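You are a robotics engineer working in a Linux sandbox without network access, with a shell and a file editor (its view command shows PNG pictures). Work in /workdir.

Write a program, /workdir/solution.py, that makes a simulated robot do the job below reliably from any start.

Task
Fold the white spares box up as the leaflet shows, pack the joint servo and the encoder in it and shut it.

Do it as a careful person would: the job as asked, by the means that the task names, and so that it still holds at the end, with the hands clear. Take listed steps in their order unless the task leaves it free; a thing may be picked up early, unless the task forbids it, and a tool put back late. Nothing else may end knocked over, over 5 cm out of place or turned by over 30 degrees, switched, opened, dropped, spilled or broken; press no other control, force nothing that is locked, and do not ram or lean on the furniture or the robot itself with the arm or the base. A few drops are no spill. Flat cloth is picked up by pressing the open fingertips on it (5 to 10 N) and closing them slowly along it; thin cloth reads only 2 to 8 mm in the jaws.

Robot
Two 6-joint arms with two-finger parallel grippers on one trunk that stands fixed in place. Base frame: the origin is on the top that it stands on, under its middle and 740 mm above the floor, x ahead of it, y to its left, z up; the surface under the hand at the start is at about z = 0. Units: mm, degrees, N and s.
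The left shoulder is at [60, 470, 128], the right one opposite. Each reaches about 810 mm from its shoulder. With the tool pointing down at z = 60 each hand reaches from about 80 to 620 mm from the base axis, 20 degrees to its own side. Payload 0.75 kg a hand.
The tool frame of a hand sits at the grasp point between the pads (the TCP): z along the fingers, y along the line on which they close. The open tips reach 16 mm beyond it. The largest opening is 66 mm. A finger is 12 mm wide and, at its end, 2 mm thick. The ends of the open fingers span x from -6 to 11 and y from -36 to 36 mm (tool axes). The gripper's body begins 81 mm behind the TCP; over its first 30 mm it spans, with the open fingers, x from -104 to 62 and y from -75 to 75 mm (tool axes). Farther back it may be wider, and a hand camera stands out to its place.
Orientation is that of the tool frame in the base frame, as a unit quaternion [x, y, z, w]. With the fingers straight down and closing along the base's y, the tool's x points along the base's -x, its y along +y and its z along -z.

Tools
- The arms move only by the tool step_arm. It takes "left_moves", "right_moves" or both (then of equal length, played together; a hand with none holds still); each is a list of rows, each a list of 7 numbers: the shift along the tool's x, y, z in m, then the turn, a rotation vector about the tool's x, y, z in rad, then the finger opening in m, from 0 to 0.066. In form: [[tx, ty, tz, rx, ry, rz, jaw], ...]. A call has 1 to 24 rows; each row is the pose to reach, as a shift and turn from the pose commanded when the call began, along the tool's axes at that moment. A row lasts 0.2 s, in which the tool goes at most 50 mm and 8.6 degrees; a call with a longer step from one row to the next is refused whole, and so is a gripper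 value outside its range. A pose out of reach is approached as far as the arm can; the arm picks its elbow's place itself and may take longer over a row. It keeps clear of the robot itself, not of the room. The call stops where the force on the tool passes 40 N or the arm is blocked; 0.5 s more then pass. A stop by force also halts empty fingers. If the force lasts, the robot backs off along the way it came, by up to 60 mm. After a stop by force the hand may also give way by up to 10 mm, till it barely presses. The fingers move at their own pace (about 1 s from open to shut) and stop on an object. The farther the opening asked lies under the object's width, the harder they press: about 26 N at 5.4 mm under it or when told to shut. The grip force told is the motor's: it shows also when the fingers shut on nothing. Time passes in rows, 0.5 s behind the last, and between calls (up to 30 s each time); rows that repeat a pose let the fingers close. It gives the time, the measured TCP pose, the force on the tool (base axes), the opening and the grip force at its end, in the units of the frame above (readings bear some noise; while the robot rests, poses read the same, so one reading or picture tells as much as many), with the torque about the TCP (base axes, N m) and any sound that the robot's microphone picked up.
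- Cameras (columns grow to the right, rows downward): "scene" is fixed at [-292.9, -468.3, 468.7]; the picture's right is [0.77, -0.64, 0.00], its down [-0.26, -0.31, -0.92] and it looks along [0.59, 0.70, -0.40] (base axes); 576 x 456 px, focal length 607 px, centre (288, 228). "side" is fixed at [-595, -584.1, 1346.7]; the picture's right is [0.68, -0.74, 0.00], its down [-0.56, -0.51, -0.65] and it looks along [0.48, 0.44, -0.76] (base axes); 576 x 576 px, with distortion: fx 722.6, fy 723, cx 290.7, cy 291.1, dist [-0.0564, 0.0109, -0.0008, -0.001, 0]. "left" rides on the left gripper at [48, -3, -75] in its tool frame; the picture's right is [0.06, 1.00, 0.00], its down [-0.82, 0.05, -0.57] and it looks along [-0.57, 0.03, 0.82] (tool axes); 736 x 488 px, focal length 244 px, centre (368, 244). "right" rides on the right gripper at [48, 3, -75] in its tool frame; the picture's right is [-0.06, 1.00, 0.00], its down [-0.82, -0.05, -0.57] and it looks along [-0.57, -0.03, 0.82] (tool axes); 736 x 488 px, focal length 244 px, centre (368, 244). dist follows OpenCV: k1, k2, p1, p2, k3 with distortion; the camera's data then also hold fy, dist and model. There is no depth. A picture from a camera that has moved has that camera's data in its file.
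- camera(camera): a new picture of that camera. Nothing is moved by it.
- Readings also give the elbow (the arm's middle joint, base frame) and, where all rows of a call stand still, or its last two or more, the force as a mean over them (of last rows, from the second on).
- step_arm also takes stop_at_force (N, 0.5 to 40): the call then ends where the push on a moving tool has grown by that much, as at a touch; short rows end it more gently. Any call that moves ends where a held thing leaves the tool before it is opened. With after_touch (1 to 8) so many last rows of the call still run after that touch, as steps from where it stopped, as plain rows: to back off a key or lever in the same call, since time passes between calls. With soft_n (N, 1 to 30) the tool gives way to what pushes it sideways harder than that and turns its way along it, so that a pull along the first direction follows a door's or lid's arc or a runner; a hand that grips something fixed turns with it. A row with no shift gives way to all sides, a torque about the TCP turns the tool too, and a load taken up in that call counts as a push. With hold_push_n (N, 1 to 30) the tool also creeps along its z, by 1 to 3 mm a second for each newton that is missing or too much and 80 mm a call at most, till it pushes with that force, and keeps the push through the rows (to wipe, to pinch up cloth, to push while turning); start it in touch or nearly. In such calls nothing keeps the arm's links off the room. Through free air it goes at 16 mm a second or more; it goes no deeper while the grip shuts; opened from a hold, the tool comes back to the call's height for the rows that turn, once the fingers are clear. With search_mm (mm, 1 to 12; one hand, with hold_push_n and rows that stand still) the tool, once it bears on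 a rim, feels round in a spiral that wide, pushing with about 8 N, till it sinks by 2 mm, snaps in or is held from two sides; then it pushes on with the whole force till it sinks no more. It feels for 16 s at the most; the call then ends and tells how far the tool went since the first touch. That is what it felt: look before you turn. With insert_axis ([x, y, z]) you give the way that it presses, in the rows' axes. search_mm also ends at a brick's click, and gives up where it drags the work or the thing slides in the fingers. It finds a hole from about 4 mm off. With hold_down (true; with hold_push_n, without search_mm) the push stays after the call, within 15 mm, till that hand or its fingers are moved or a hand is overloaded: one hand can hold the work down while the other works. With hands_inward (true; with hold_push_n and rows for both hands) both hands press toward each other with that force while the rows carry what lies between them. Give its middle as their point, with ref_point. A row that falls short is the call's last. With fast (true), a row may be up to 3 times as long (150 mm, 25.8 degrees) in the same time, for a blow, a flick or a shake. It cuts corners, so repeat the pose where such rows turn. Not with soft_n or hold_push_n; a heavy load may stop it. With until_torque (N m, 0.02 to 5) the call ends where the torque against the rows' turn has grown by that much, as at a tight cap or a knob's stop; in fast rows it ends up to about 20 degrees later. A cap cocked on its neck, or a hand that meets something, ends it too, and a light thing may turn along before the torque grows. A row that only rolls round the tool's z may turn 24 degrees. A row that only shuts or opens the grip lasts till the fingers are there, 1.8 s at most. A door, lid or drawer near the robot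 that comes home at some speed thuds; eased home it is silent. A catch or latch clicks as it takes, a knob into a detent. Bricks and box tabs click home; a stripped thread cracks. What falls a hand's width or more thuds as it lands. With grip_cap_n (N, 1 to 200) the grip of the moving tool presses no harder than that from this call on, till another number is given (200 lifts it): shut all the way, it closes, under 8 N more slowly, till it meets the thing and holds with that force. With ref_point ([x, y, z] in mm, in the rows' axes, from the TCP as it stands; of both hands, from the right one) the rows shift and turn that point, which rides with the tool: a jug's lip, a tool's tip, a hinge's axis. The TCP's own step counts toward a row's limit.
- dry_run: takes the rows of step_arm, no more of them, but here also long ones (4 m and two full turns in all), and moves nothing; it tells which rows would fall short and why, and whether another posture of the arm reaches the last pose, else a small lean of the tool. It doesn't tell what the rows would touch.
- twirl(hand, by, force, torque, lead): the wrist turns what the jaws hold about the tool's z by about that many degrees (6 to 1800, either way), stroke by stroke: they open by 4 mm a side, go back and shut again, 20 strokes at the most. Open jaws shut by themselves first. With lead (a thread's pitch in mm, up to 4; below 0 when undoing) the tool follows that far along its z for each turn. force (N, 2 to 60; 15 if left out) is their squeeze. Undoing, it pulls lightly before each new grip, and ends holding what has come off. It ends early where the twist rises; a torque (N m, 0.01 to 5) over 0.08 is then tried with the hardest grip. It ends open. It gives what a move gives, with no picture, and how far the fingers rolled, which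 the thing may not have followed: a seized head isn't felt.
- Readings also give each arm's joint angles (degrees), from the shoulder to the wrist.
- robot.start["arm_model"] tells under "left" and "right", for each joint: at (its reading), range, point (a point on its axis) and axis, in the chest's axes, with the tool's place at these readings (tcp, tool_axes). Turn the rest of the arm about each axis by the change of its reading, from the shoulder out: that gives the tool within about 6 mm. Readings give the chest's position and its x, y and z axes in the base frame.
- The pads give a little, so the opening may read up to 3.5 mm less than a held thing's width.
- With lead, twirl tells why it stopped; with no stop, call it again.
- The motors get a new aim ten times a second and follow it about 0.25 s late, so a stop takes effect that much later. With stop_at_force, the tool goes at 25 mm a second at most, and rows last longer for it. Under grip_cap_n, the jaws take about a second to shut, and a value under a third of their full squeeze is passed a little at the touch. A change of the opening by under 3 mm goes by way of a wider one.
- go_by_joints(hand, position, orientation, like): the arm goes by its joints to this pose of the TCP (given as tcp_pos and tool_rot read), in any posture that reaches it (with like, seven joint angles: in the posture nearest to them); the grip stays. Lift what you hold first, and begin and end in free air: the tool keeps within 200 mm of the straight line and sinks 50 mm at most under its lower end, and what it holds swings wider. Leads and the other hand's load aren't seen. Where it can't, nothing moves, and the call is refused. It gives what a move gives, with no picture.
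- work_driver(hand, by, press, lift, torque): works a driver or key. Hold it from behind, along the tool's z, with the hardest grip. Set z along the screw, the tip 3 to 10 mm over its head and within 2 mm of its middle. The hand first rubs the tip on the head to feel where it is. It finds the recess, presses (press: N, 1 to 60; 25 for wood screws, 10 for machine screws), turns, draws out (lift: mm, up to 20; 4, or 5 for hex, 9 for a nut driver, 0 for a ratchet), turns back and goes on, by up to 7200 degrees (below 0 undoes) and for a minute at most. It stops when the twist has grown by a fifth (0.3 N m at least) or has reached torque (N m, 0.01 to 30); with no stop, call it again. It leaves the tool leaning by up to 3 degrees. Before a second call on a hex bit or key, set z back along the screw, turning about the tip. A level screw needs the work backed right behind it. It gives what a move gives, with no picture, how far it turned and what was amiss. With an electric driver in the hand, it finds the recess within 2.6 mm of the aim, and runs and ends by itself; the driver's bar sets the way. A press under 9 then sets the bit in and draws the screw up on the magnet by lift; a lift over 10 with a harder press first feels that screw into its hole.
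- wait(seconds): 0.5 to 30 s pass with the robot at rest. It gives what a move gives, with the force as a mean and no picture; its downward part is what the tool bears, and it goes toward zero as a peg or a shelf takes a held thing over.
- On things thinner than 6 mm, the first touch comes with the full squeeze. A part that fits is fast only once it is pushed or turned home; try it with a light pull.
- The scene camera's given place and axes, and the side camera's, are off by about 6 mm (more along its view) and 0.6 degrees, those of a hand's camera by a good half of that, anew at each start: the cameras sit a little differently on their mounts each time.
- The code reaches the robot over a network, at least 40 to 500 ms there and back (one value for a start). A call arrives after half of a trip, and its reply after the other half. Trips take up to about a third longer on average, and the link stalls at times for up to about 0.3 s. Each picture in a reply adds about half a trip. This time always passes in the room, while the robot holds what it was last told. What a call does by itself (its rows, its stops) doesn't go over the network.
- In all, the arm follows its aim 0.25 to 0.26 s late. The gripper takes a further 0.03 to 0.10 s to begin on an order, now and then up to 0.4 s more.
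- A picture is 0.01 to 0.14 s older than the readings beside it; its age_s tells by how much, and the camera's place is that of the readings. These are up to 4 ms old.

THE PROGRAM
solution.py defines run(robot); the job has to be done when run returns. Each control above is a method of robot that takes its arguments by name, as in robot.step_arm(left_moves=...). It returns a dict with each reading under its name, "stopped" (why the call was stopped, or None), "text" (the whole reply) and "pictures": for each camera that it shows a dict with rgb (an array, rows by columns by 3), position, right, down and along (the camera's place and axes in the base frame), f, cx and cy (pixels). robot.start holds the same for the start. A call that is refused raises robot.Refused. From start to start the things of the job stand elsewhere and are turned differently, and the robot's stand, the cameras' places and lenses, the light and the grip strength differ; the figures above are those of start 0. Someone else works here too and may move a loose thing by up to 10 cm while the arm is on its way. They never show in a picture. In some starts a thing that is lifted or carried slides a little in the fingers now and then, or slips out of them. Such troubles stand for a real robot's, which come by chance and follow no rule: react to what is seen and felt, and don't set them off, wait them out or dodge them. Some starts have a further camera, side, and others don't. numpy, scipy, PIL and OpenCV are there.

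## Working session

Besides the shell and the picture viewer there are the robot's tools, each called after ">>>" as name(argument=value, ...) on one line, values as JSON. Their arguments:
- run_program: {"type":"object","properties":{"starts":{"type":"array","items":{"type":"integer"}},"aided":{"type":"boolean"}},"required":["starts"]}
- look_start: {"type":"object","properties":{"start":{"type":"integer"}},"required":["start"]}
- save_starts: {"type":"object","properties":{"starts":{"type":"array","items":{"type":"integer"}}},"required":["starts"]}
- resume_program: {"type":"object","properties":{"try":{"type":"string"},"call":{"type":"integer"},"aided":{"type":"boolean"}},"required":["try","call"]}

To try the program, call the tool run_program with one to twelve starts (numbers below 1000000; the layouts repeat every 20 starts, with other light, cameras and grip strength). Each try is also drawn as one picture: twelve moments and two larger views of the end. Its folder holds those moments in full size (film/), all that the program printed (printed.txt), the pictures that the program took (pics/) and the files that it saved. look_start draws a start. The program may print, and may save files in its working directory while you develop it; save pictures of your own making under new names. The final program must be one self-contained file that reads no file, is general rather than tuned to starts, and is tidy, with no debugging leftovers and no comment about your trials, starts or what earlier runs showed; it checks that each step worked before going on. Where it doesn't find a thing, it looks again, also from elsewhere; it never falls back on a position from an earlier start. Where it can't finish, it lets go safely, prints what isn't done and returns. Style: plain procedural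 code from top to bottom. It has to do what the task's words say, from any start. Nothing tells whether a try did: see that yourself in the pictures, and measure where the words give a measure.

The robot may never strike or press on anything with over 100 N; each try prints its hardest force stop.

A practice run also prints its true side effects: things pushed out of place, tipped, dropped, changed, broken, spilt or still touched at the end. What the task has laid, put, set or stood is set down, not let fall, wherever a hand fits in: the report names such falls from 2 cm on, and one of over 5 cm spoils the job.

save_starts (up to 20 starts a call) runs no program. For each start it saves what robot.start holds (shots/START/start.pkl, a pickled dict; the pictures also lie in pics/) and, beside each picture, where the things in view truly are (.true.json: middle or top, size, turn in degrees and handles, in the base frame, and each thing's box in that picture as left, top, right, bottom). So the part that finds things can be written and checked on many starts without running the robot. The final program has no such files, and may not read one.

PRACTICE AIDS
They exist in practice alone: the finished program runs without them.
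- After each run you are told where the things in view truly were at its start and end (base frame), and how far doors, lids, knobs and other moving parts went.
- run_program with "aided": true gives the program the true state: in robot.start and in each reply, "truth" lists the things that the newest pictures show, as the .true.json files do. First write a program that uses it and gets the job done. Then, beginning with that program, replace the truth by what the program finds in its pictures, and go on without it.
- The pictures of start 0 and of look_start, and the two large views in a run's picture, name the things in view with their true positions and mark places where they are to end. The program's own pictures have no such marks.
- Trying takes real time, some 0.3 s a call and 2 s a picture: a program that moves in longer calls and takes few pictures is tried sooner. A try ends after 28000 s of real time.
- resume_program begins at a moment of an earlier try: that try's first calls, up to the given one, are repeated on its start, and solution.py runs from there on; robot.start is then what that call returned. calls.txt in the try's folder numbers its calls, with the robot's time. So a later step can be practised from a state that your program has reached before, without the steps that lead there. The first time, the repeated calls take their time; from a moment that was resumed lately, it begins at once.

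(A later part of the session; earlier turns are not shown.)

```bash
cd /workdir; cmp solution.py tmp/solution_075.py && echo same; wc solution.py; ls runs | tail -10
```

```text
same
 1582 10870 79802 solution.py
072_start405
073_start405
074_start405
075_start500
075_start502
075_start505
075_start507
075_start509
075_start512
075_start516
```

View /workdir/runs/075_start500/film.png

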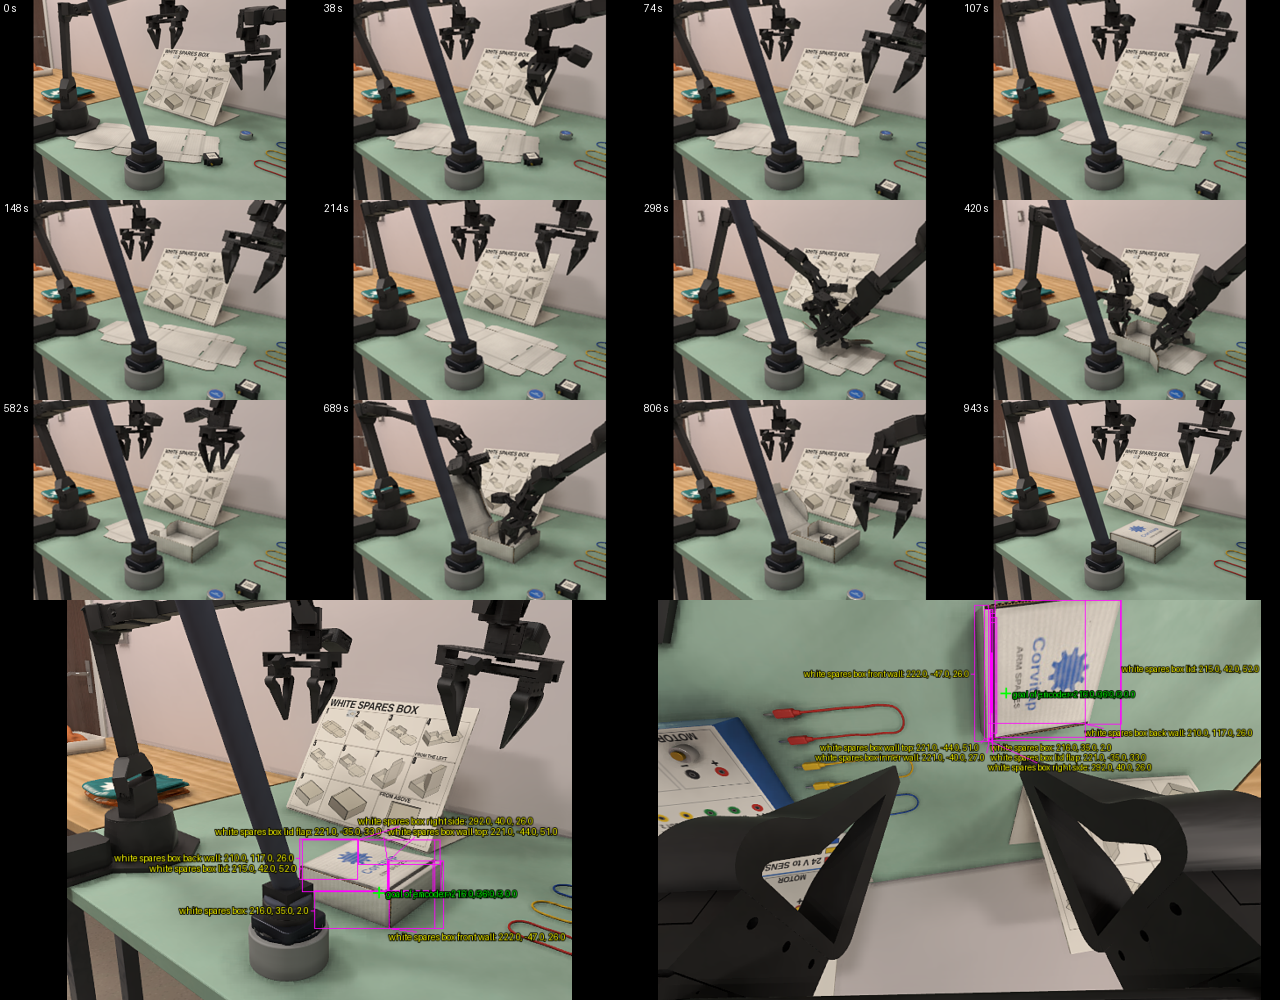

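View /workdir/runs/075_start516/film.png

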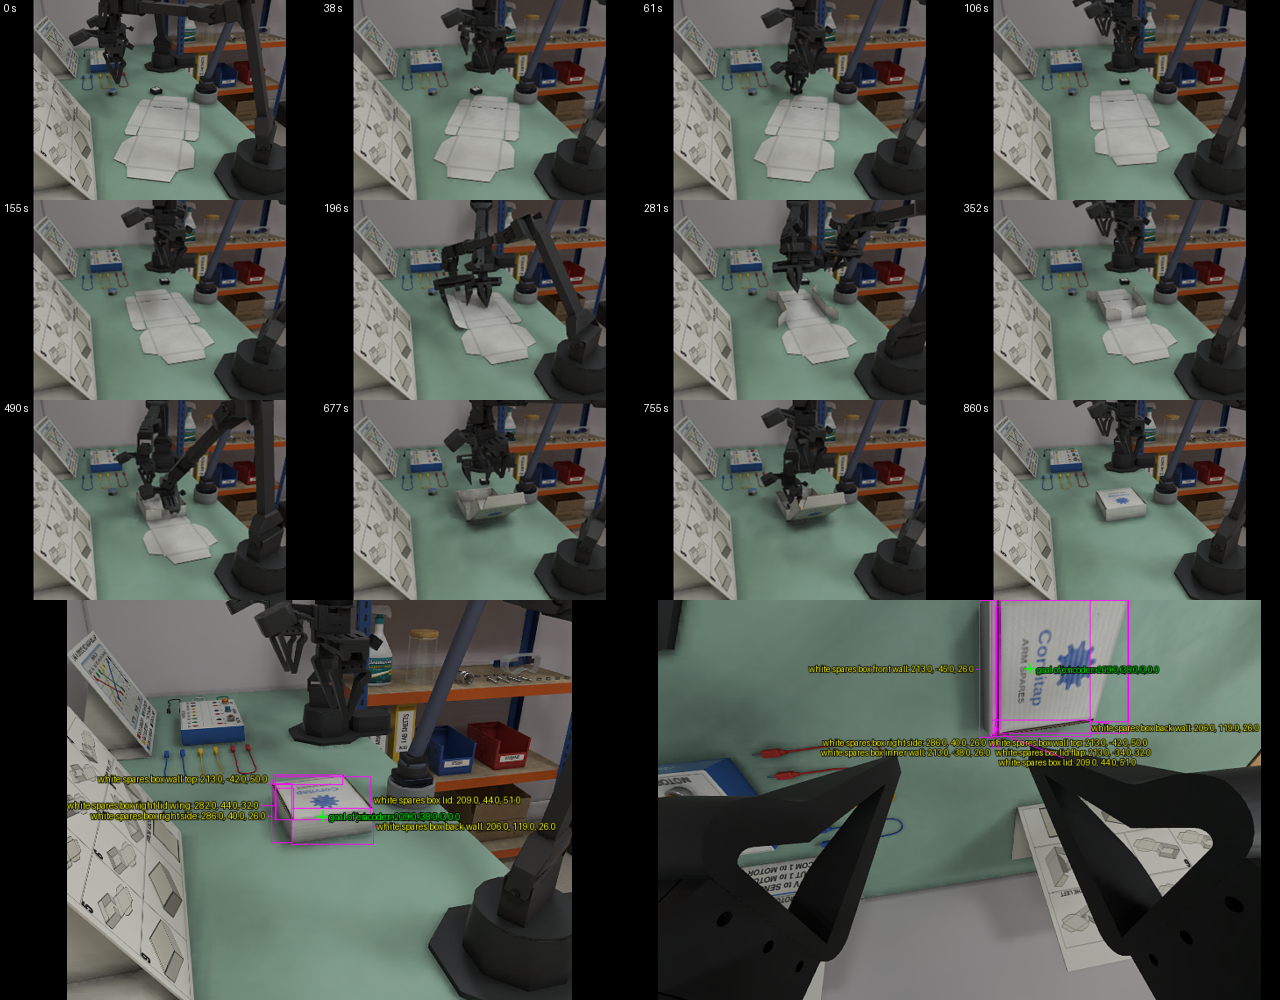

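```bash
cd /workdir; cat runs/075_start500/printed.txt; cat runs/075_start516/printed.txt; ls runs/075_start500
```

```text
while trying to pack the encoder: the encoder isn't in the fingers
trying again to pack the encoder
The box is folded, packed and shut.
while trying to pack the servo: the servo isn't in the fingers
trying again to pack the servo
The box is folded, packed and shut.
calls.txt
film
film.png
pics
printed.txt
solution.py
```

>>> run_program(starts=[501,503,504,506,508,510,511])

```text
start 501: the program ran to its end; ended at 974 s after 410 calls; force stops 0; side effects: none; picture: runs/076_start501/film.png
truly, at the start (base frame, mm): white spares box middle [168.0, 152.0, 2.0], turned 33.0 degrees; joint servo middle [115.0, -192.0, 10.0], turned 126.0 degrees; white spares box inside top [168.0, 153.0, 3.0], turned 33.0 degrees; encoder middle [334.0, -138.0, 10.0], turned 148.0 degrees; white spares box right front ear middle [312.0, 116.0, 2.0], turned to -0.0 degrees (shut 90.0, open 0.0); leaflet middle [508.0, 107.0, 133.0], turned -92.0 degrees; white spares box right side middle [253.0, 207.0, 2.0], turned to -0.0 degrees (shut 90.0, open 0.0); white spares box front wall middle [226.0, 62.0, 2.0], turned to -0.0 degrees (shut 90.0, open 0.0); white spares box wall top middle [241.0, 39.0, 2.0], turned to -0.0 degrees (shut 90.0, open 0.0); white spares box inner wall middle [256.0, 16.0, 2.0], turned to 0.0 degrees (shut 90.0, open 0.0); yellow patch lead middle [302.0, -291.0, 3.0]; blue patch lead middle [387.0, -292.0, 3.0]; red patch lead middle [217.0, -291.0, 3.0]; white spares box right back ear middle [196.0, 295.0, 2.0], turned to 0.0 degrees (shut 90.0, open 0.0); white spares box left front ear middle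 [142.0, 7.0, 2.0], turned to -0.0 degrees (shut 90.0, open 0.0); white spares box left side middle [83.0, 97.0, 2.0], turned to -0.0 degrees (shut 90.0, open 0.0)
truly, at the end (base frame, mm): white spares box middle [207.0, 37.0, 2.0], turned 4.0 degrees; joint servo middle [231.0, 44.0, 13.0], turned 94.0 degrees; white spares box inside top [207.0, 39.0, 3.0], turned 4.0 degrees; encoder middle [170.0, 39.0, 13.0], turned 95.0 degrees; white spares box wall top middle [213.0, -41.0, 50.0], turned to 92.8 degrees (shut 90.0, open 0.0); white spares box lid flap middle [213.0, -33.0, 31.0], turned to 87.2 degrees (shut 90.0, open 0.0); white spares box front wall middle [213.0, -45.0, 26.0], turned to 89.4 degrees (shut 90.0, open 0.0); white spares box inner wall middle [213.0, -38.0, 26.0], turned to 86.4 degrees (shut 90.0, open 0.0); white spares box right front ear middle [260.0, -38.0, 26.0], turned to 89.6 degrees (shut 90.0, open 0.0); white spares box left front ear middle [166.0, -45.0, 26.0], turned to 89.6 degrees (shut 90.0, open 0.0); white spares box back wall middle [201.0, 119.0, 26.0], turned to 87.4 degrees (shut 90.0, open 0.0); white spares box right back ear middle [250.0, 119.0, 26.0], turned to 89.4 degrees (shut 90.0, open 0.0); white spares box lid middle [207.0, 44.0, 51.0], turned to 92.4 degrees (shut 90.0, open 0.0); white spares box left back ear middle [152.0, 111.0, 26.0], turned to 89.4 degrees (shut 90.0, open 0.0); white spares box right lid wing middle [279.0, 46.0, 32.0], turned to 87.9 degrees (shut 90.0, open 0.0); white spares box right side middle [283.0, 43.0, 26.0], turned to 90.2 degrees (shut 90.0, open 0.0)
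truly, parts that move: white spares box right front ear turns from 90 (shut) to 0 (open) degrees: -0 at the start, -75.7 to 154.9 on the way, 89.6 at the end; white spares box right side turns from 90 (shut) to 0 (open) degrees: -0 at the start, -0 to 160 on the way, 90.2 at the end; white spares box front wall turns from 90 (shut) to 0 (open) degrees: -0 at the start, -0.1 to 91.2 on the way, 89.4 at the end; white spares box wall top turns from 90 (shut) to 0 (open) degrees: -0 at the start, -1.6 to 97.1 on the way, 92.8 at the end; white spares box inner wall turns from 90 (shut) to 0 (open) degrees: 0 at the start, 0 to 109.8 on the way, 86.4 at the end; white spares box right back ear turns from 90 (shut) to 0 (open) degrees: 0 at the start, -75.7 to 154 on the way, 89.4 at the end; white spares box left front ear turns from 90 (shut) to 0 (open) degrees: -0 at the start, -65.1 to 152.4 on the way, 89.6 at the end; white spares box left side turns from 90 (shut) to 0 (open) degrees: -0 at the start, -0 to 156.6 on the way, 89.9 at the end
while trying to pack the servo: the servo isn't in the fingers
trying again to pack the servo
The box is folded, packed and shut.

start 503: the program ran to its end; ended at 858 s after 376 calls; force stops 0; side effects: none; picture: runs/076_start503/film.png
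truly, at the start (base frame, mm): white spares box middle [189.0, 95.0, 2.0], turned -21.0 degrees; joint servo middle [121.0, -183.0, 10.0], turned -42.0 degrees; white spares box inside top [190.0, 96.0, 3.0], turned -21.0 degrees; encoder middle [273.0, -154.0, 10.0], turned 55.0 degrees; white spares box right side middle [284.0, 59.0, 2.0], turned to -0.0 degrees (shut 90.0, open 0.0); white spares box right back ear middle [321.0, 158.0, 2.0], turned to 0.0 degrees (shut 90.0, open 0.0); yellow patch lead middle [352.0, -291.0, 3.0]; red patch lead middle [267.0, -291.0, 3.0]; white spares box back wall middle [227.0, 194.0, 2.0], turned to -0.0 degrees (shut 90.0, open 0.0); leaflet middle [563.0, 121.0, 133.0], turned -87.0 degrees; blue patch lead middle [437.0, -292.0, 3.0]; white spares box right lid wing middle [349.0, 259.0, 2.0], turned to 0.0 degrees (shut 90.0, open 0.0); white spares box right front ear middle [246.0, -42.0, 2.0], turned to -0.0 degrees (shut 90.0, open 0.0); yellow banana plug middle [332.0, -393.0, 6.0], turned -70.0 degrees; yellow banana plug middle [372.0, -393.0, 6.0], turned -93.0 degrees; red banana plug middle [287.0, -393.0, 6.0], turned -100.0 degrees
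truly, at the end (base frame, mm): white spares box middle [202.0, 37.0, 2.0], turned 2.0 degrees; joint servo middle [241.0, 41.0, 13.0], turned -88.0 degrees; white spares box inside top [202.0, 39.0, 3.0], turned 2.0 degrees; encoder middle [168.0, 39.0, 13.0], turned 92.0 degrees; white spares box wall top middle [204.0, -41.0, 51.0], turned to 88.5 degrees (shut 90.0, open 0.0); white spares box lid flap middle [204.0, -33.0, 31.0], turned to 87.1 degrees (shut 90.0, open 0.0); white spares box front wall middle [204.0, -44.0, 26.0], turned to 89.4 degrees (shut 90.0, open 0.0); white spares box right front ear middle [252.0, -39.0, 26.0], turned to 89.6 degrees (shut 90.0, open 0.0); white spares box inner wall middle [204.0, -37.0, 27.0], turned to 90.7 degrees (shut 90.0, open 0.0); white spares box back wall middle [199.0, 120.0, 26.0], turned to 87.4 degrees (shut 90.0, open 0.0); white spares box right back ear middle [248.0, 118.0, 26.0], turned to 89.4 degrees (shut 90.0, open 0.0); white spares box left front ear middle [157.0, -42.0, 26.0], turned to 89.6 degrees (shut 90.0, open 0.0); white spares box lid middle [202.0, 45.0, 51.0], turned to 92.5 degrees (shut 90.0, open 0.0); white spares box left back ear middle [150.0, 114.0, 26.0], turned to 89.4 degrees (shut 90.0, open 0.0); white spares box right lid wing middle [274.0, 44.0, 32.0], turned to 87.8 degrees (shut 90.0, open 0.0); white spares box right side middle [278.0, 40.0, 26.0], turned to 89.7 degrees (shut 90.0, open 0.0)
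truly, parts that move: white spares box right side turns from 90 (shut) to 0 (open) degrees: -0 at the start, -0 to 159.6 on the way, 89.7 at the end; white spares box right back ear turns from 90 (shut) to 0 (open) degrees: 0 at the start, -74.3 to 153.4 on the way, 89.4 at the end; white spares box back wall turns from 90 (shut) to 0 (open) degrees: -0 at the start, -0.1 to 90.5 on the way, 87.4 at the end; white spares box right lid wing turns from 90 (shut) to 0 (open) degrees: 0 at the start, 0 to 150.3 on the way, 87.8 at the end; white spares box right front ear turns from 90 (shut) to 0 (open) degrees: -0 at the start, -74.3 to 154.2 on the way, 89.6 at the end; white spares box lid turns from 90 (shut) to 0 (open) degrees: 0 at the start, -1.8 to 92.5 on the way, 92.5 at the end; white spares box left lid wing turns from 90 (shut) to 0 (open) degrees: 0 at the start, 0 to 152.3 on the way, 88.4 at the end; white spares box lid flap turns from 90 (shut) to 0 (open) degrees: 0 at the start, -15.9 to 100.7 on the way, 87.1 at the end
The box is folded, packed and shut.

start 504: the program ran to its end; ended at 877 s after 392 calls; force stops 0; side effects: none; picture: runs/076_start504/film.png
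truly, at the start (base frame, mm): white spares box middle [156.0, 104.0, 2.0], turned -10.0 degrees; joint servo middle [348.0, -130.0, 10.0], turned 48.0 degrees; white spares box inside top [156.0, 106.0, 3.0], turned -10.0 degrees; encoder middle [139.0, -139.0, 10.0], turned 114.0 degrees; leaflet middle [472.0, 150.0, 133.0], turned -93.0 degrees; white spares box right back ear middle [273.0, 191.0, 2.0], turned to 0.0 degrees (shut 90.0, open 0.0); white spares box right front ear middle [238.0, -19.0, 2.0], turned to -0.0 degrees (shut 90.0, open 0.0); white spares box right lid wing middle [281.0, 296.0, 2.0], turned to 0.0 degrees (shut 90.0, open 0.0); white spares box right side middle [256.0, 87.0, 2.0], turned to -0.0 degrees (shut 90.0, open 0.0); white spares box back wall middle [174.0, 209.0, 2.0], turned to -0.0 degrees (shut 90.0, open 0.0); white spares box inner wall middle [129.0, -55.0, 2.0], turned to 0.0 degrees (shut 90.0, open 0.0); white spares box lid middle [191.0, 308.0, 2.0], turned to 0.0 degrees (shut 90.0, open 0.0); white spares box wall top middle [134.0, -28.0, 2.0], turned to -0.0 degrees (shut 90.0, open 0.0); white spares box front wall middle [138.0, -1.0, 2.0], turned to -0.0 degrees (shut 90.0, open 0.0); yellow patch lead middle [302.0, -341.0, 3.0]; blue patch lead middle [387.0, -342.0, 3.0]
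truly, at the end (base frame, mm): white spares box middle [197.0, 43.0, 2.0], turned 2.0 degrees; joint servo middle [234.0, 48.0, 13.0], turned -89.0 degrees; white spares box inside top [197.0, 45.0, 3.0], turned 2.0 degrees; encoder middle [161.0, 46.0, 13.0], turned 90.0 degrees; white spares box wall top middle [199.0, -36.0, 50.0], turned to 92.3 degrees (shut 90.0, open 0.0); white spares box lid flap middle [199.0, -27.0, 30.0], turned to 86.9 degrees (shut 90.0, open 0.0); white spares box front wall middle [199.0, -39.0, 26.0], turned to 89.4 degrees (shut 90.0, open 0.0); white spares box right front ear middle [246.0, -34.0, 26.0], turned to 89.6 degrees (shut 90.0, open 0.0); white spares box inner wall middle [199.0, -32.0, 26.0], turned to 86.9 degrees (shut 90.0, open 0.0); white spares box left front ear middle [152.0, -37.0, 26.0], turned to 89.6 degrees (shut 90.0, open 0.0); white spares box back wall middle [194.0, 126.0, 26.0], turned to 87.4 degrees (shut 90.0, open 0.0); white spares box right back ear middle [243.0, 123.0, 26.0], turned to 89.4 degrees (shut 90.0, open 0.0); white spares box lid middle [196.0, 50.0, 50.0], turned to 92.7 degrees (shut 90.0, open 0.0); white spares box left back ear middle [145.0, 120.0, 26.0], turned to 89.4 degrees (shut 90.0, open 0.0); white spares box right lid wing middle [269.0, 49.0, 31.0], turned to 87.8 degrees (shut 90.0, open 0.0); white spares box right side middle [273.0, 45.0, 26.0], turned to 89.7 degrees (shut 90.0, open 0.0)
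truly, parts that move: white spares box right back ear turns from 90 (shut) to 0 (open) degrees: 0 at the start, -73.8 to 154 on the way, 89.4 at the end; white spares box right front ear turns from 90 (shut) to 0 (open) degrees: -0 at the start, -73.8 to 152.6 on the way, 89.6 at the end; white spares box right lid wing turns from 90 (shut) to 0 (open) degrees: 0 at the start, 0 to 149.8 on the way, 87.8 at the end; white spares box right side turns from 90 (shut) to 0 (open) degrees: -0 at the start, -0 to 159.5 on the way, 89.7 at the end; white spares box back wall turns from 90 (shut) to 0 (open) degrees: -0 at the start, -0.1 to 90.5 on the way, 87.4 at the end; white spares box inner wall turns from 90 (shut) to 0 (open) degrees: 0 at the start, -0.1 to 109.7 on the way, 86.9 at the end; white spares box lid turns from 90 (shut) to 0 (open) degrees: 0 at the start, -1.6 to 92.7 on the way, 92.7 at the end; white spares box wall top turns from 90 (shut) to 0 (open) degrees: -0 at the start, -1.3 to 97.1 on the way, 92.3 at the end
setting the encoder aside: the encoder isn't in the fingers
The box is folded, packed and shut.

start 506: the program ran to its end; ended at 841 s after 362 calls; force stops 0; side effects: none; picture: runs/076_start506/film.png
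truly, at the start (base frame, mm): white spares box middle [269.0, 126.0, 2.0], turned 18.0 degrees; joint servo middle [169.0, -41.0, 11.0], turned -146.0 degrees; white spares box inside top [268.0, 127.0, 3.0], turned 18.0 degrees; encoder middle [491.0, -20.0, 10.0], turned 148.0 degrees; signal trainer middle [382.0, -547.0, 33.0], turned -90.0 degrees; wiring chart middle [641.0, -547.0, 133.0], turned -90.0 degrees; white spares box back wall middle [237.0, 227.0, 2.0], turned to -0.0 degrees (shut 90.0, open 0.0); white spares box right side middle [365.0, 156.0, 2.0], turned to -0.0 degrees (shut 90.0, open 0.0); white spares box right back ear middle [333.0, 257.0, 2.0], turned to 0.0 degrees (shut 90.0, open 0.0); white spares box left side middle [172.0, 95.0, 2.0], turned to -0.0 degrees (shut 90.0, open 0.0); white spares box left back ear middle [141.0, 196.0, 2.0], turned to 0.0 degrees (shut 90.0, open 0.0); white spares box front wall middle [301.0, 24.0, 2.0], turned to -0.0 degrees (shut 90.0, open 0.0); white spares box right front ear middle [398.0, 54.0, 2.0], turned to -0.0 degrees (shut 90.0, open 0.0); white spares box lid middle [206.0, 323.0, 2.0], turned to 0.0 degrees (shut 90.0, open 0.0); white spares box right lid wing middle [292.0, 354.0, 2.0], turned to 0.0 degrees (shut 90.0, open 0.0); white spares box wall top middle [310.0, -2.0, 2.0], turned to 0.0 degrees (shut 90.0, open 0.0)
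truly, at the end (base frame, mm): white spares box middle [205.0, 32.0, 2.0], turned 3.0 degrees; joint servo middle [242.0, 36.0, 13.0], turned -87.0 degrees; white spares box inside top [205.0, 34.0, 3.0], turned 3.0 degrees; encoder middle [170.0, 33.0, 13.0], turned 93.0 degrees; white spares box wall top middle [209.0, -46.0, 51.0], turned to 87.7 degrees (shut 90.0, open 0.0); white spares box lid flap middle [209.0, -38.0, 34.0], turned to 88.0 degrees (shut 90.0, open 0.0); white spares box front wall middle [209.0, -50.0, 26.0], turned to 89.4 degrees (shut 90.0, open 0.0); white spares box inner wall middle [209.0, -42.0, 27.0], turned to 91.4 degrees (shut 90.0, open 0.0); white spares box right front ear middle [256.0, -44.0, 26.0], turned to 89.6 degrees (shut 90.0, open 0.0); white spares box back wall middle [200.0, 115.0, 26.0], turned to 87.3 degrees (shut 90.0, open 0.0); white spares box left front ear middle [162.0, -49.0, 26.0], turned to 89.6 degrees (shut 90.0, open 0.0); white spares box right back ear middle [250.0, 113.0, 26.0], turned to 89.4 degrees (shut 90.0, open 0.0); white spares box lid middle [204.0, 39.0, 52.0], turned to 91.4 degrees (shut 90.0, open 0.0); white spares box left back ear middle [152.0, 108.0, 26.0], turned to 89.4 degrees (shut 90.0, open 0.0); white spares box right lid wing middle [277.0, 40.0, 33.0], turned to 87.9 degrees (shut 90.0, open 0.0); white spares box right side middle [281.0, 36.0, 26.0], turned to 89.9 degrees (shut 90.0, open 0.0)
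truly, parts that move: white spares box back wall turns from 90 (shut) to 0 (open) degrees: -0 at the start, -0.1 to 90.5 on the way, 87.3 at the end; white spares box right side turns from 90 (shut) to 0 (open) degrees: -0 at the start, -0 to 160.6 on the way, 89.9 at the end; white spares box right back ear turns from 90 (shut) to 0 (open) degrees: 0 at the start, -77.5 to 153.7 on the way, 89.4 at the end; white spares box left side turns from 90 (shut) to 0 (open) degrees: -0 at the start, -0 to 156.4 on the way, 89.6 at the end; white spares box left back ear turns from 90 (shut) to 0 (open) degrees: 0 at the start, -57.4 to 153.6 on the way, 89.4 at the end; white spares box front wall turns from 90 (shut) to 0 (open) degrees: -0 at the start, -0.1 to 90.9 on the way, 89.4 at the end; white spares box right front ear turns from 90 (shut) to 0 (open) degrees: -0 at the start, -77.6 to 153.8 on the way, 89.6 at the end; white spares box lid turns from 90 (shut) to 0 (open) degrees: 0 at the start, -1.5 to 91.4 on the way, 91.4 at the end
The box is folded, packed and shut.

start 508: the program ran to its end; ended at 887 s after 341 calls; force stops 0; side effects: none; picture: runs/076_start508/film.png
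truly, at the start (base frame, mm): white spares box middle [222.0, 110.0, 2.0], turned -7.0 degrees; joint servo middle [114.0, -203.0, 10.0], turned 72.0 degrees; white spares box inside top [222.0, 112.0, 3.0], turned -7.0 degrees; encoder middle [347.0, -229.0, 10.0], turned 128.0 degrees; white spares box right side middle [322.0, 98.0, 2.0], turned to -0.0 degrees (shut 90.0, open 0.0); white spares box right front ear middle [309.0, -8.0, 2.0], turned to -0.0 degrees (shut 90.0, open 0.0); white spares box right back ear middle [334.0, 203.0, 2.0], turned to 0.0 degrees (shut 90.0, open 0.0); white spares box front wall middle [209.0, 5.0, 2.0], turned to -0.0 degrees (shut 90.0, open 0.0); leaflet middle [580.0, 80.0, 133.0], turned -89.0 degrees; yellow patch lead middle [352.0, -341.0, 3.0]; white spares box wall top middle [206.0, -23.0, 2.0], turned to -0.0 degrees (shut 90.0, open 0.0); white spares box back wall middle [234.0, 216.0, 2.0], turned to -0.0 degrees (shut 90.0, open 0.0); blue patch lead middle [437.0, -342.0, 3.0]; red patch lead middle [267.0, -341.0, 3.0]; white spares box inner wall middle [202.0, -50.0, 2.0], turned to 0.0 degrees (shut 90.0, open 0.0); white spares box left side middle [121.0, 122.0, 2.0], turned to -0.0 degrees (shut 90.0, open 0.0)
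truly, at the end (base frame, mm): white spares box middle [207.0, 39.0, 2.0], turned 2.0 degrees; joint servo middle [232.0, 44.0, 13.0], turned 92.0 degrees; white spares box inside top [206.0, 41.0, 3.0], turned 2.0 degrees; encoder middle [174.0, 42.0, 13.0], turned 66.0 degrees; white spares box wall top middle [210.0, -39.0, 50.0], turned to 93.2 degrees (shut 90.0, open 0.0); white spares box lid flap middle [210.0, -31.0, 31.0], turned to 87.0 degrees (shut 90.0, open 0.0); white spares box front wall middle [210.0, -42.0, 26.0], turned to 89.4 degrees (shut 90.0, open 0.0); white spares box right front ear middle [257.0, -37.0, 26.0], turned to 89.6 degrees (shut 90.0, open 0.0); white spares box inner wall middle [210.0, -35.0, 26.0], turned to 86.0 degrees (shut 90.0, open 0.0); white spares box back wall middle [203.0, 122.0, 26.0], turned to 87.4 degrees (shut 90.0, open 0.0); white spares box right back ear middle [252.0, 120.0, 26.0], turned to 89.4 degrees (shut 90.0, open 0.0); white spares box left front ear middle [163.0, -41.0, 26.0], turned to 89.6 degrees (shut 90.0, open 0.0); white spares box lid middle [206.0, 47.0, 51.0], turned to 92.6 degrees (shut 90.0, open 0.0); white spares box left back ear middle [154.0, 116.0, 26.0], turned to 89.4 degrees (shut 90.0, open 0.0); white spares box right lid wing middle [279.0, 46.0, 32.0], turned to 87.9 degrees (shut 90.0, open 0.0); white spares box right side middle [283.0, 43.0, 26.0], turned to 89.9 degrees (shut 90.0, open 0.0)
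truly, parts that move: white spares box right side turns from 90 (shut) to 0 (open) degrees: -0 at the start, -0 to 159.9 on the way, 89.9 at the end; white spares box right front ear turns from 90 (shut) to 0 (open) degrees: -0 at the start, -75.3 to 153 on the way, 89.6 at the end; white spares box right back ear turns from 90 (shut) to 0 (open) degrees: 0 at the start, -75.2 to 153.5 on the way, 89.4 at the end; white spares box front wall turns from 90 (shut) to 0 (open) degrees: -0 at the start, -0.1 to 91.3 on the way, 89.4 at the end; white spares box wall top turns from 90 (shut) to 0 (open) degrees: -0 at the start, -0.5 to 97.2 on the way, 93.2 at the end; white spares box back wall turns from 90 (shut) to 0 (open) degrees: -0 at the start, -0.1 to 90.5 on the way, 87.4 at the end; white spares box inner wall turns from 90 (shut) to 0 (open) degrees: 0 at the start, -0.1 to 109.2 on the way, 86 at the end; white spares box left side turns from 90 (shut) to 0 (open) degrees: -0 at the start, -0 to 157.6 on the way, 90.2 at the end
The box is folded, packed and shut.

start 510: the program ran to its end; ended at 916 s after 386 calls; force stops 0; side effects: none; picture: runs/076_start510/film.png
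truly, at the start (base frame, mm): white spares box middle [199.0, 118.0, 2.0], turned 25.0 degrees; joint servo middle [125.0, -86.0, 10.0], turned 80.0 degrees; white spares box inside top [198.0, 119.0, 3.0], turned 25.0 degrees; encoder middle [305.0, -106.0, 10.0], turned 90.0 degrees; white spares box right side middle [290.0, 160.0, 2.0], turned to -0.0 degrees (shut 90.0, open 0.0); white spares box inner wall middle [267.0, -29.0, 2.0], turned to 0.0 degrees (shut 90.0, open 0.0); white spares box wall top middle [255.0, -4.0, 2.0], turned to -0.0 degrees (shut 90.0, open 0.0); white spares box right back ear middle [246.0, 256.0, 2.0], turned to 0.0 degrees (shut 90.0, open 0.0); white spares box front wall middle [243.0, 21.0, 2.0], turned to -0.0 degrees (shut 90.0, open 0.0); white spares box right front ear middle [335.0, 63.0, 2.0], turned to -0.0 degrees (shut 90.0, open 0.0); leaflet middle [575.0, 34.0, 133.0], turned -85.0 degrees; red patch lead middle [317.0, -291.0, 3.0]; white spares box left front ear middle [152.0, -22.0, 2.0], turned to -0.0 degrees (shut 90.0, open 0.0); white spares box back wall middle [154.0, 214.0, 2.0], turned to -0.0 degrees (shut 90.0, open 0.0); yellow patch lead middle [402.0, -291.0, 3.0]; white spares box right lid wing middle [193.0, 347.0, 2.0], turned to 0.0 degrees (shut 90.0, open 0.0)
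truly, at the end (base frame, mm): white spares box middle [209.0, 38.0, 2.0], turned 4.0 degrees; joint servo middle [233.0, 42.0, 13.0], turned 96.0 degrees; white spares box inside top [209.0, 40.0, 3.0], turned 4.0 degrees; encoder middle [179.0, 37.0, 13.0], turned -88.0 degrees; white spares box wall top middle [215.0, -40.0, 51.0], turned to 91.1 degrees (shut 90.0, open 0.0); white spares box lid flap middle [214.0, -32.0, 31.0], turned to 87.0 degrees (shut 90.0, open 0.0); white spares box front wall middle [215.0, -43.0, 26.0], turned to 89.4 degrees (shut 90.0, open 0.0); white spares box inner wall middle [215.0, -36.0, 26.0], turned to 88.1 degrees (shut 90.0, open 0.0); white spares box right front ear middle [262.0, -36.0, 26.0], turned to 89.6 degrees (shut 90.0, open 0.0); white spares box back wall middle [203.0, 121.0, 26.0], turned to 87.4 degrees (shut 90.0, open 0.0); white spares box left front ear middle [168.0, -43.0, 26.0], turned to 89.6 degrees (shut 90.0, open 0.0); white spares box right back ear middle [252.0, 120.0, 26.0], turned to 89.4 degrees (shut 90.0, open 0.0); white spares box left back ear middle [154.0, 113.0, 26.0], turned to 89.4 degrees (shut 90.0, open 0.0); white spares box lid middle [209.0, 45.0, 51.0], turned to 92.6 degrees (shut 90.0, open 0.0); white spares box right lid wing middle [281.0, 48.0, 32.0], turned to 87.9 degrees (shut 90.0, open 0.0); white spares box right side middle [286.0, 44.0, 26.0], turned to 90.0 degrees (shut 90.0, open 0.0)
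truly, parts that move: white spares box right side turns from 90 (shut) to 0 (open) degrees: -0 at the start, -0 to 159.9 on the way, 90 at the end; white spares box inner wall turns from 90 (shut) to 0 (open) degrees: 0 at the start, 0 to 109.2 on the way, 88.1 at the end; white spares box wall top turns from 90 (shut) to 0 (open) degrees: -0 at the start, -1.2 to 97.1 on the way, 91.1 at the end; white spares box right back ear turns from 90 (shut) to 0 (open) degrees: 0 at the start, -75.2 to 153.7 on the way, 89.4 at the end; white spares box front wall turns from 90 (shut) to 0 (open) degrees: -0 at the start, -0.1 to 91.2 on the way, 89.4 at the end; white spares box right front ear turns from 90 (shut) to 0 (open) degrees: -0 at the start, -75.2 to 154 on the way, 89.6 at the end; white spares box left front ear turns from 90 (shut) to 0 (open) degrees: -0 at the start, -66.4 to 150.6 on the way, 89.6 at the end; white spares box back wall turns from 90 (shut) to 0 (open) degrees: -0 at the start, -0.1 to 90.5 on the way, 87.4 at the end
while trying to pack the servo: the servo isn't in the fingers
trying again to pack the servo
The box is folded, packed and shut.

start 511: the program ran to its end; ended at 874 s after 363 calls; force stops 0; side effects: none; picture: runs/076_start511/film.png
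truly, at the start (base frame, mm): white spares box middle [225.0, 24.0, 2.0], turned 18.0 degrees; joint servo middle [158.0, -215.0, 10.0], turned -31.0 degrees; white spares box inside top [225.0, 25.0, 3.0], turned 18.0 degrees; encoder middle [461.0, -129.0, 10.0], turned -26.0 degrees; white spares box right side middle [322.0, 55.0, 2.0], turned to -0.0 degrees (shut 90.0, open 0.0); white spares box right front ear middle [354.0, -48.0, 2.0], turned to -0.0 degrees (shut 90.0, open 0.0); yellow banana plug middle [382.0, -393.0, 6.0], turned -70.0 degrees; yellow banana plug middle [422.0, -393.0, 6.0], turned -93.0 degrees; white spares box right back ear middle [289.0, 155.0, 2.0], turned to 0.0 degrees (shut 90.0, open 0.0); red banana plug middle [337.0, -393.0, 6.0], turned -100.0 degrees; blue banana plug middle [467.0, -393.0, 6.0], turned -96.0 degrees; red banana plug middle [297.0, -393.0, 6.0], turned -100.0 degrees; yellow patch lead middle [402.0, -291.0, 3.0]; blue banana plug middle [507.0, -393.0, 6.0], turned -80.0 degrees; white spares box front wall middle [258.0, -77.0, 2.0], turned to -0.0 degrees (shut 90.0, open 0.0); red patch lead middle [317.0, -291.0, 3.0]
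truly, at the end (base frame, mm): white spares box middle [204.0, 27.0, 2.0], turned 5.0 degrees; joint servo middle [240.0, 33.0, 13.0], turned -86.0 degrees; white spares box inside top [203.0, 28.0, 3.0], turned 5.0 degrees; encoder middle [175.0, 26.0, 13.0], turned -86.0 degrees; white spares box wall top middle [211.0, -52.0, 50.0], turned to 91.3 degrees (shut 90.0, open 0.0); white spares box lid flap middle [210.0, -43.0, 31.0], turned to 87.1 degrees (shut 90.0, open 0.0); white spares box front wall middle [211.0, -55.0, 26.0], turned to 89.4 degrees (shut 90.0, open 0.0); white spares box right front ear middle [258.0, -47.0, 26.0], turned to 89.6 degrees (shut 90.0, open 0.0); white spares box inner wall middle [210.0, -48.0, 26.0], turned to 87.9 degrees (shut 90.0, open 0.0); white spares box left front ear middle [164.0, -56.0, 26.0], turned to 89.6 degrees (shut 90.0, open 0.0); white spares box back wall middle [196.0, 109.0, 26.0], turned to 87.4 degrees (shut 90.0, open 0.0); white spares box lid middle [203.0, 34.0, 51.0], turned to 92.5 degrees (shut 90.0, open 0.0); white spares box left back ear middle [148.0, 100.0, 26.0], turned to 89.4 degrees (shut 90.0, open 0.0); white spares box right lid wing middle [276.0, 37.0, 32.0], turned to 87.8 degrees (shut 90.0, open 0.0); white spares box right side middle [280.0, 33.0, 26.0], turned to 89.7 degrees (shut 90.0, open 0.0); white spares box left lid wing middle [131.0, 24.0, 32.0], turned to 88.0 degrees (shut 90.0, open 0.0)
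truly, parts that move: white spares box right side turns from 90 (shut) to 0 (open) degrees: -0 at the start, -0 to 160.3 on the way, 89.7 at the end; white spares box right front ear turns from 90 (shut) to 0 (open) degrees: -0 at the start, -76.6 to 154.9 on the way, 89.6 at the end; white spares box right back ear turns from 90 (shut) to 0 (open) degrees: 0 at the start, -76.6 to 153.7 on the way, 89.4 at the end; white spares box front wall turns from 90 (shut) to 0 (open) degrees: -0 at the start, -0.1 to 91.1 on the way, 89.4 at the end; white spares box right lid wing turns from 90 (shut) to 0 (open) degrees: 0 at the start, 0 to 150.1 on the way, 87.8 at the end; white spares box lid turns from 90 (shut) to 0 (open) degrees: 0 at the start, -2.8 to 92.5 on the way, 92.5 at the end; white spares box lid flap turns from 90 (shut) to 0 (open) degrees: 0 at the start, -15.2 to 100.3 on the way, 87.1 at the end; white spares box inner wall turns from 90 (shut) to 0 (open) degrees: 0 at the start, -0.1 to 109.1 on the way, 87.9 at the end
setting the servo aside: the servo isn't in the fingers
while trying to raise the back wall: row 16 (row 16: the arm would meet the robot's body; short by 3.0 mm and 0.0 degrees)
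trying again to raise the back wall
The box is folded, packed and shut.
```

```bash
cd /workdir; ls runs/076_start501/film; cat tmp/mont.py
```

```text
00_0s.png
01_42s.png
02_68s.png
03_113s.png
04_169s.png
05_243s.png
06_304s.png
07_426s.png
08_589s.png
09_778s.png
10_866s.png
11_974s.png
import sys,cv2,numpy as np
def mont(files,cols,out,scale=1.0,labels=None):
    ims=[cv2.imread(f) if isinstance(f,str) else f for f in files]
    ims=[cv2.resize(i,None,fx=scale,fy=scale,interpolation=cv2.INTER_AREA if scale<1 else cv2.INTER_CUBIC) for i in ims]
    h=max(i.shape[0] for i in ims);w=max(i.shape[1] for i in ims)
    rows=(len(ims)+cols-1)//cols
    M=np.zeros((rows*h,cols*w,3),np.uint8)
    for k,i in enumerate(ims):
        r,c=divmod(k,cols)
        M[r*h:r*h+i.shape[0],c*w:c*w+i.shape[1]]=i
        t=labels[k] if labels else (files[k].split('/')[-1] if isinstance(files[k],str) else str(k))
        cv2.putText(M,str(t),(c*w+3,r*h+14),0,0.5,(0,0,255),1)
    cv2.imwrite(out,M)
if __name__=='__main__':
    mont(sys.argv[4:],int(sys.argv[2]),sys.argv[1],float(sys.argv[3]))
```

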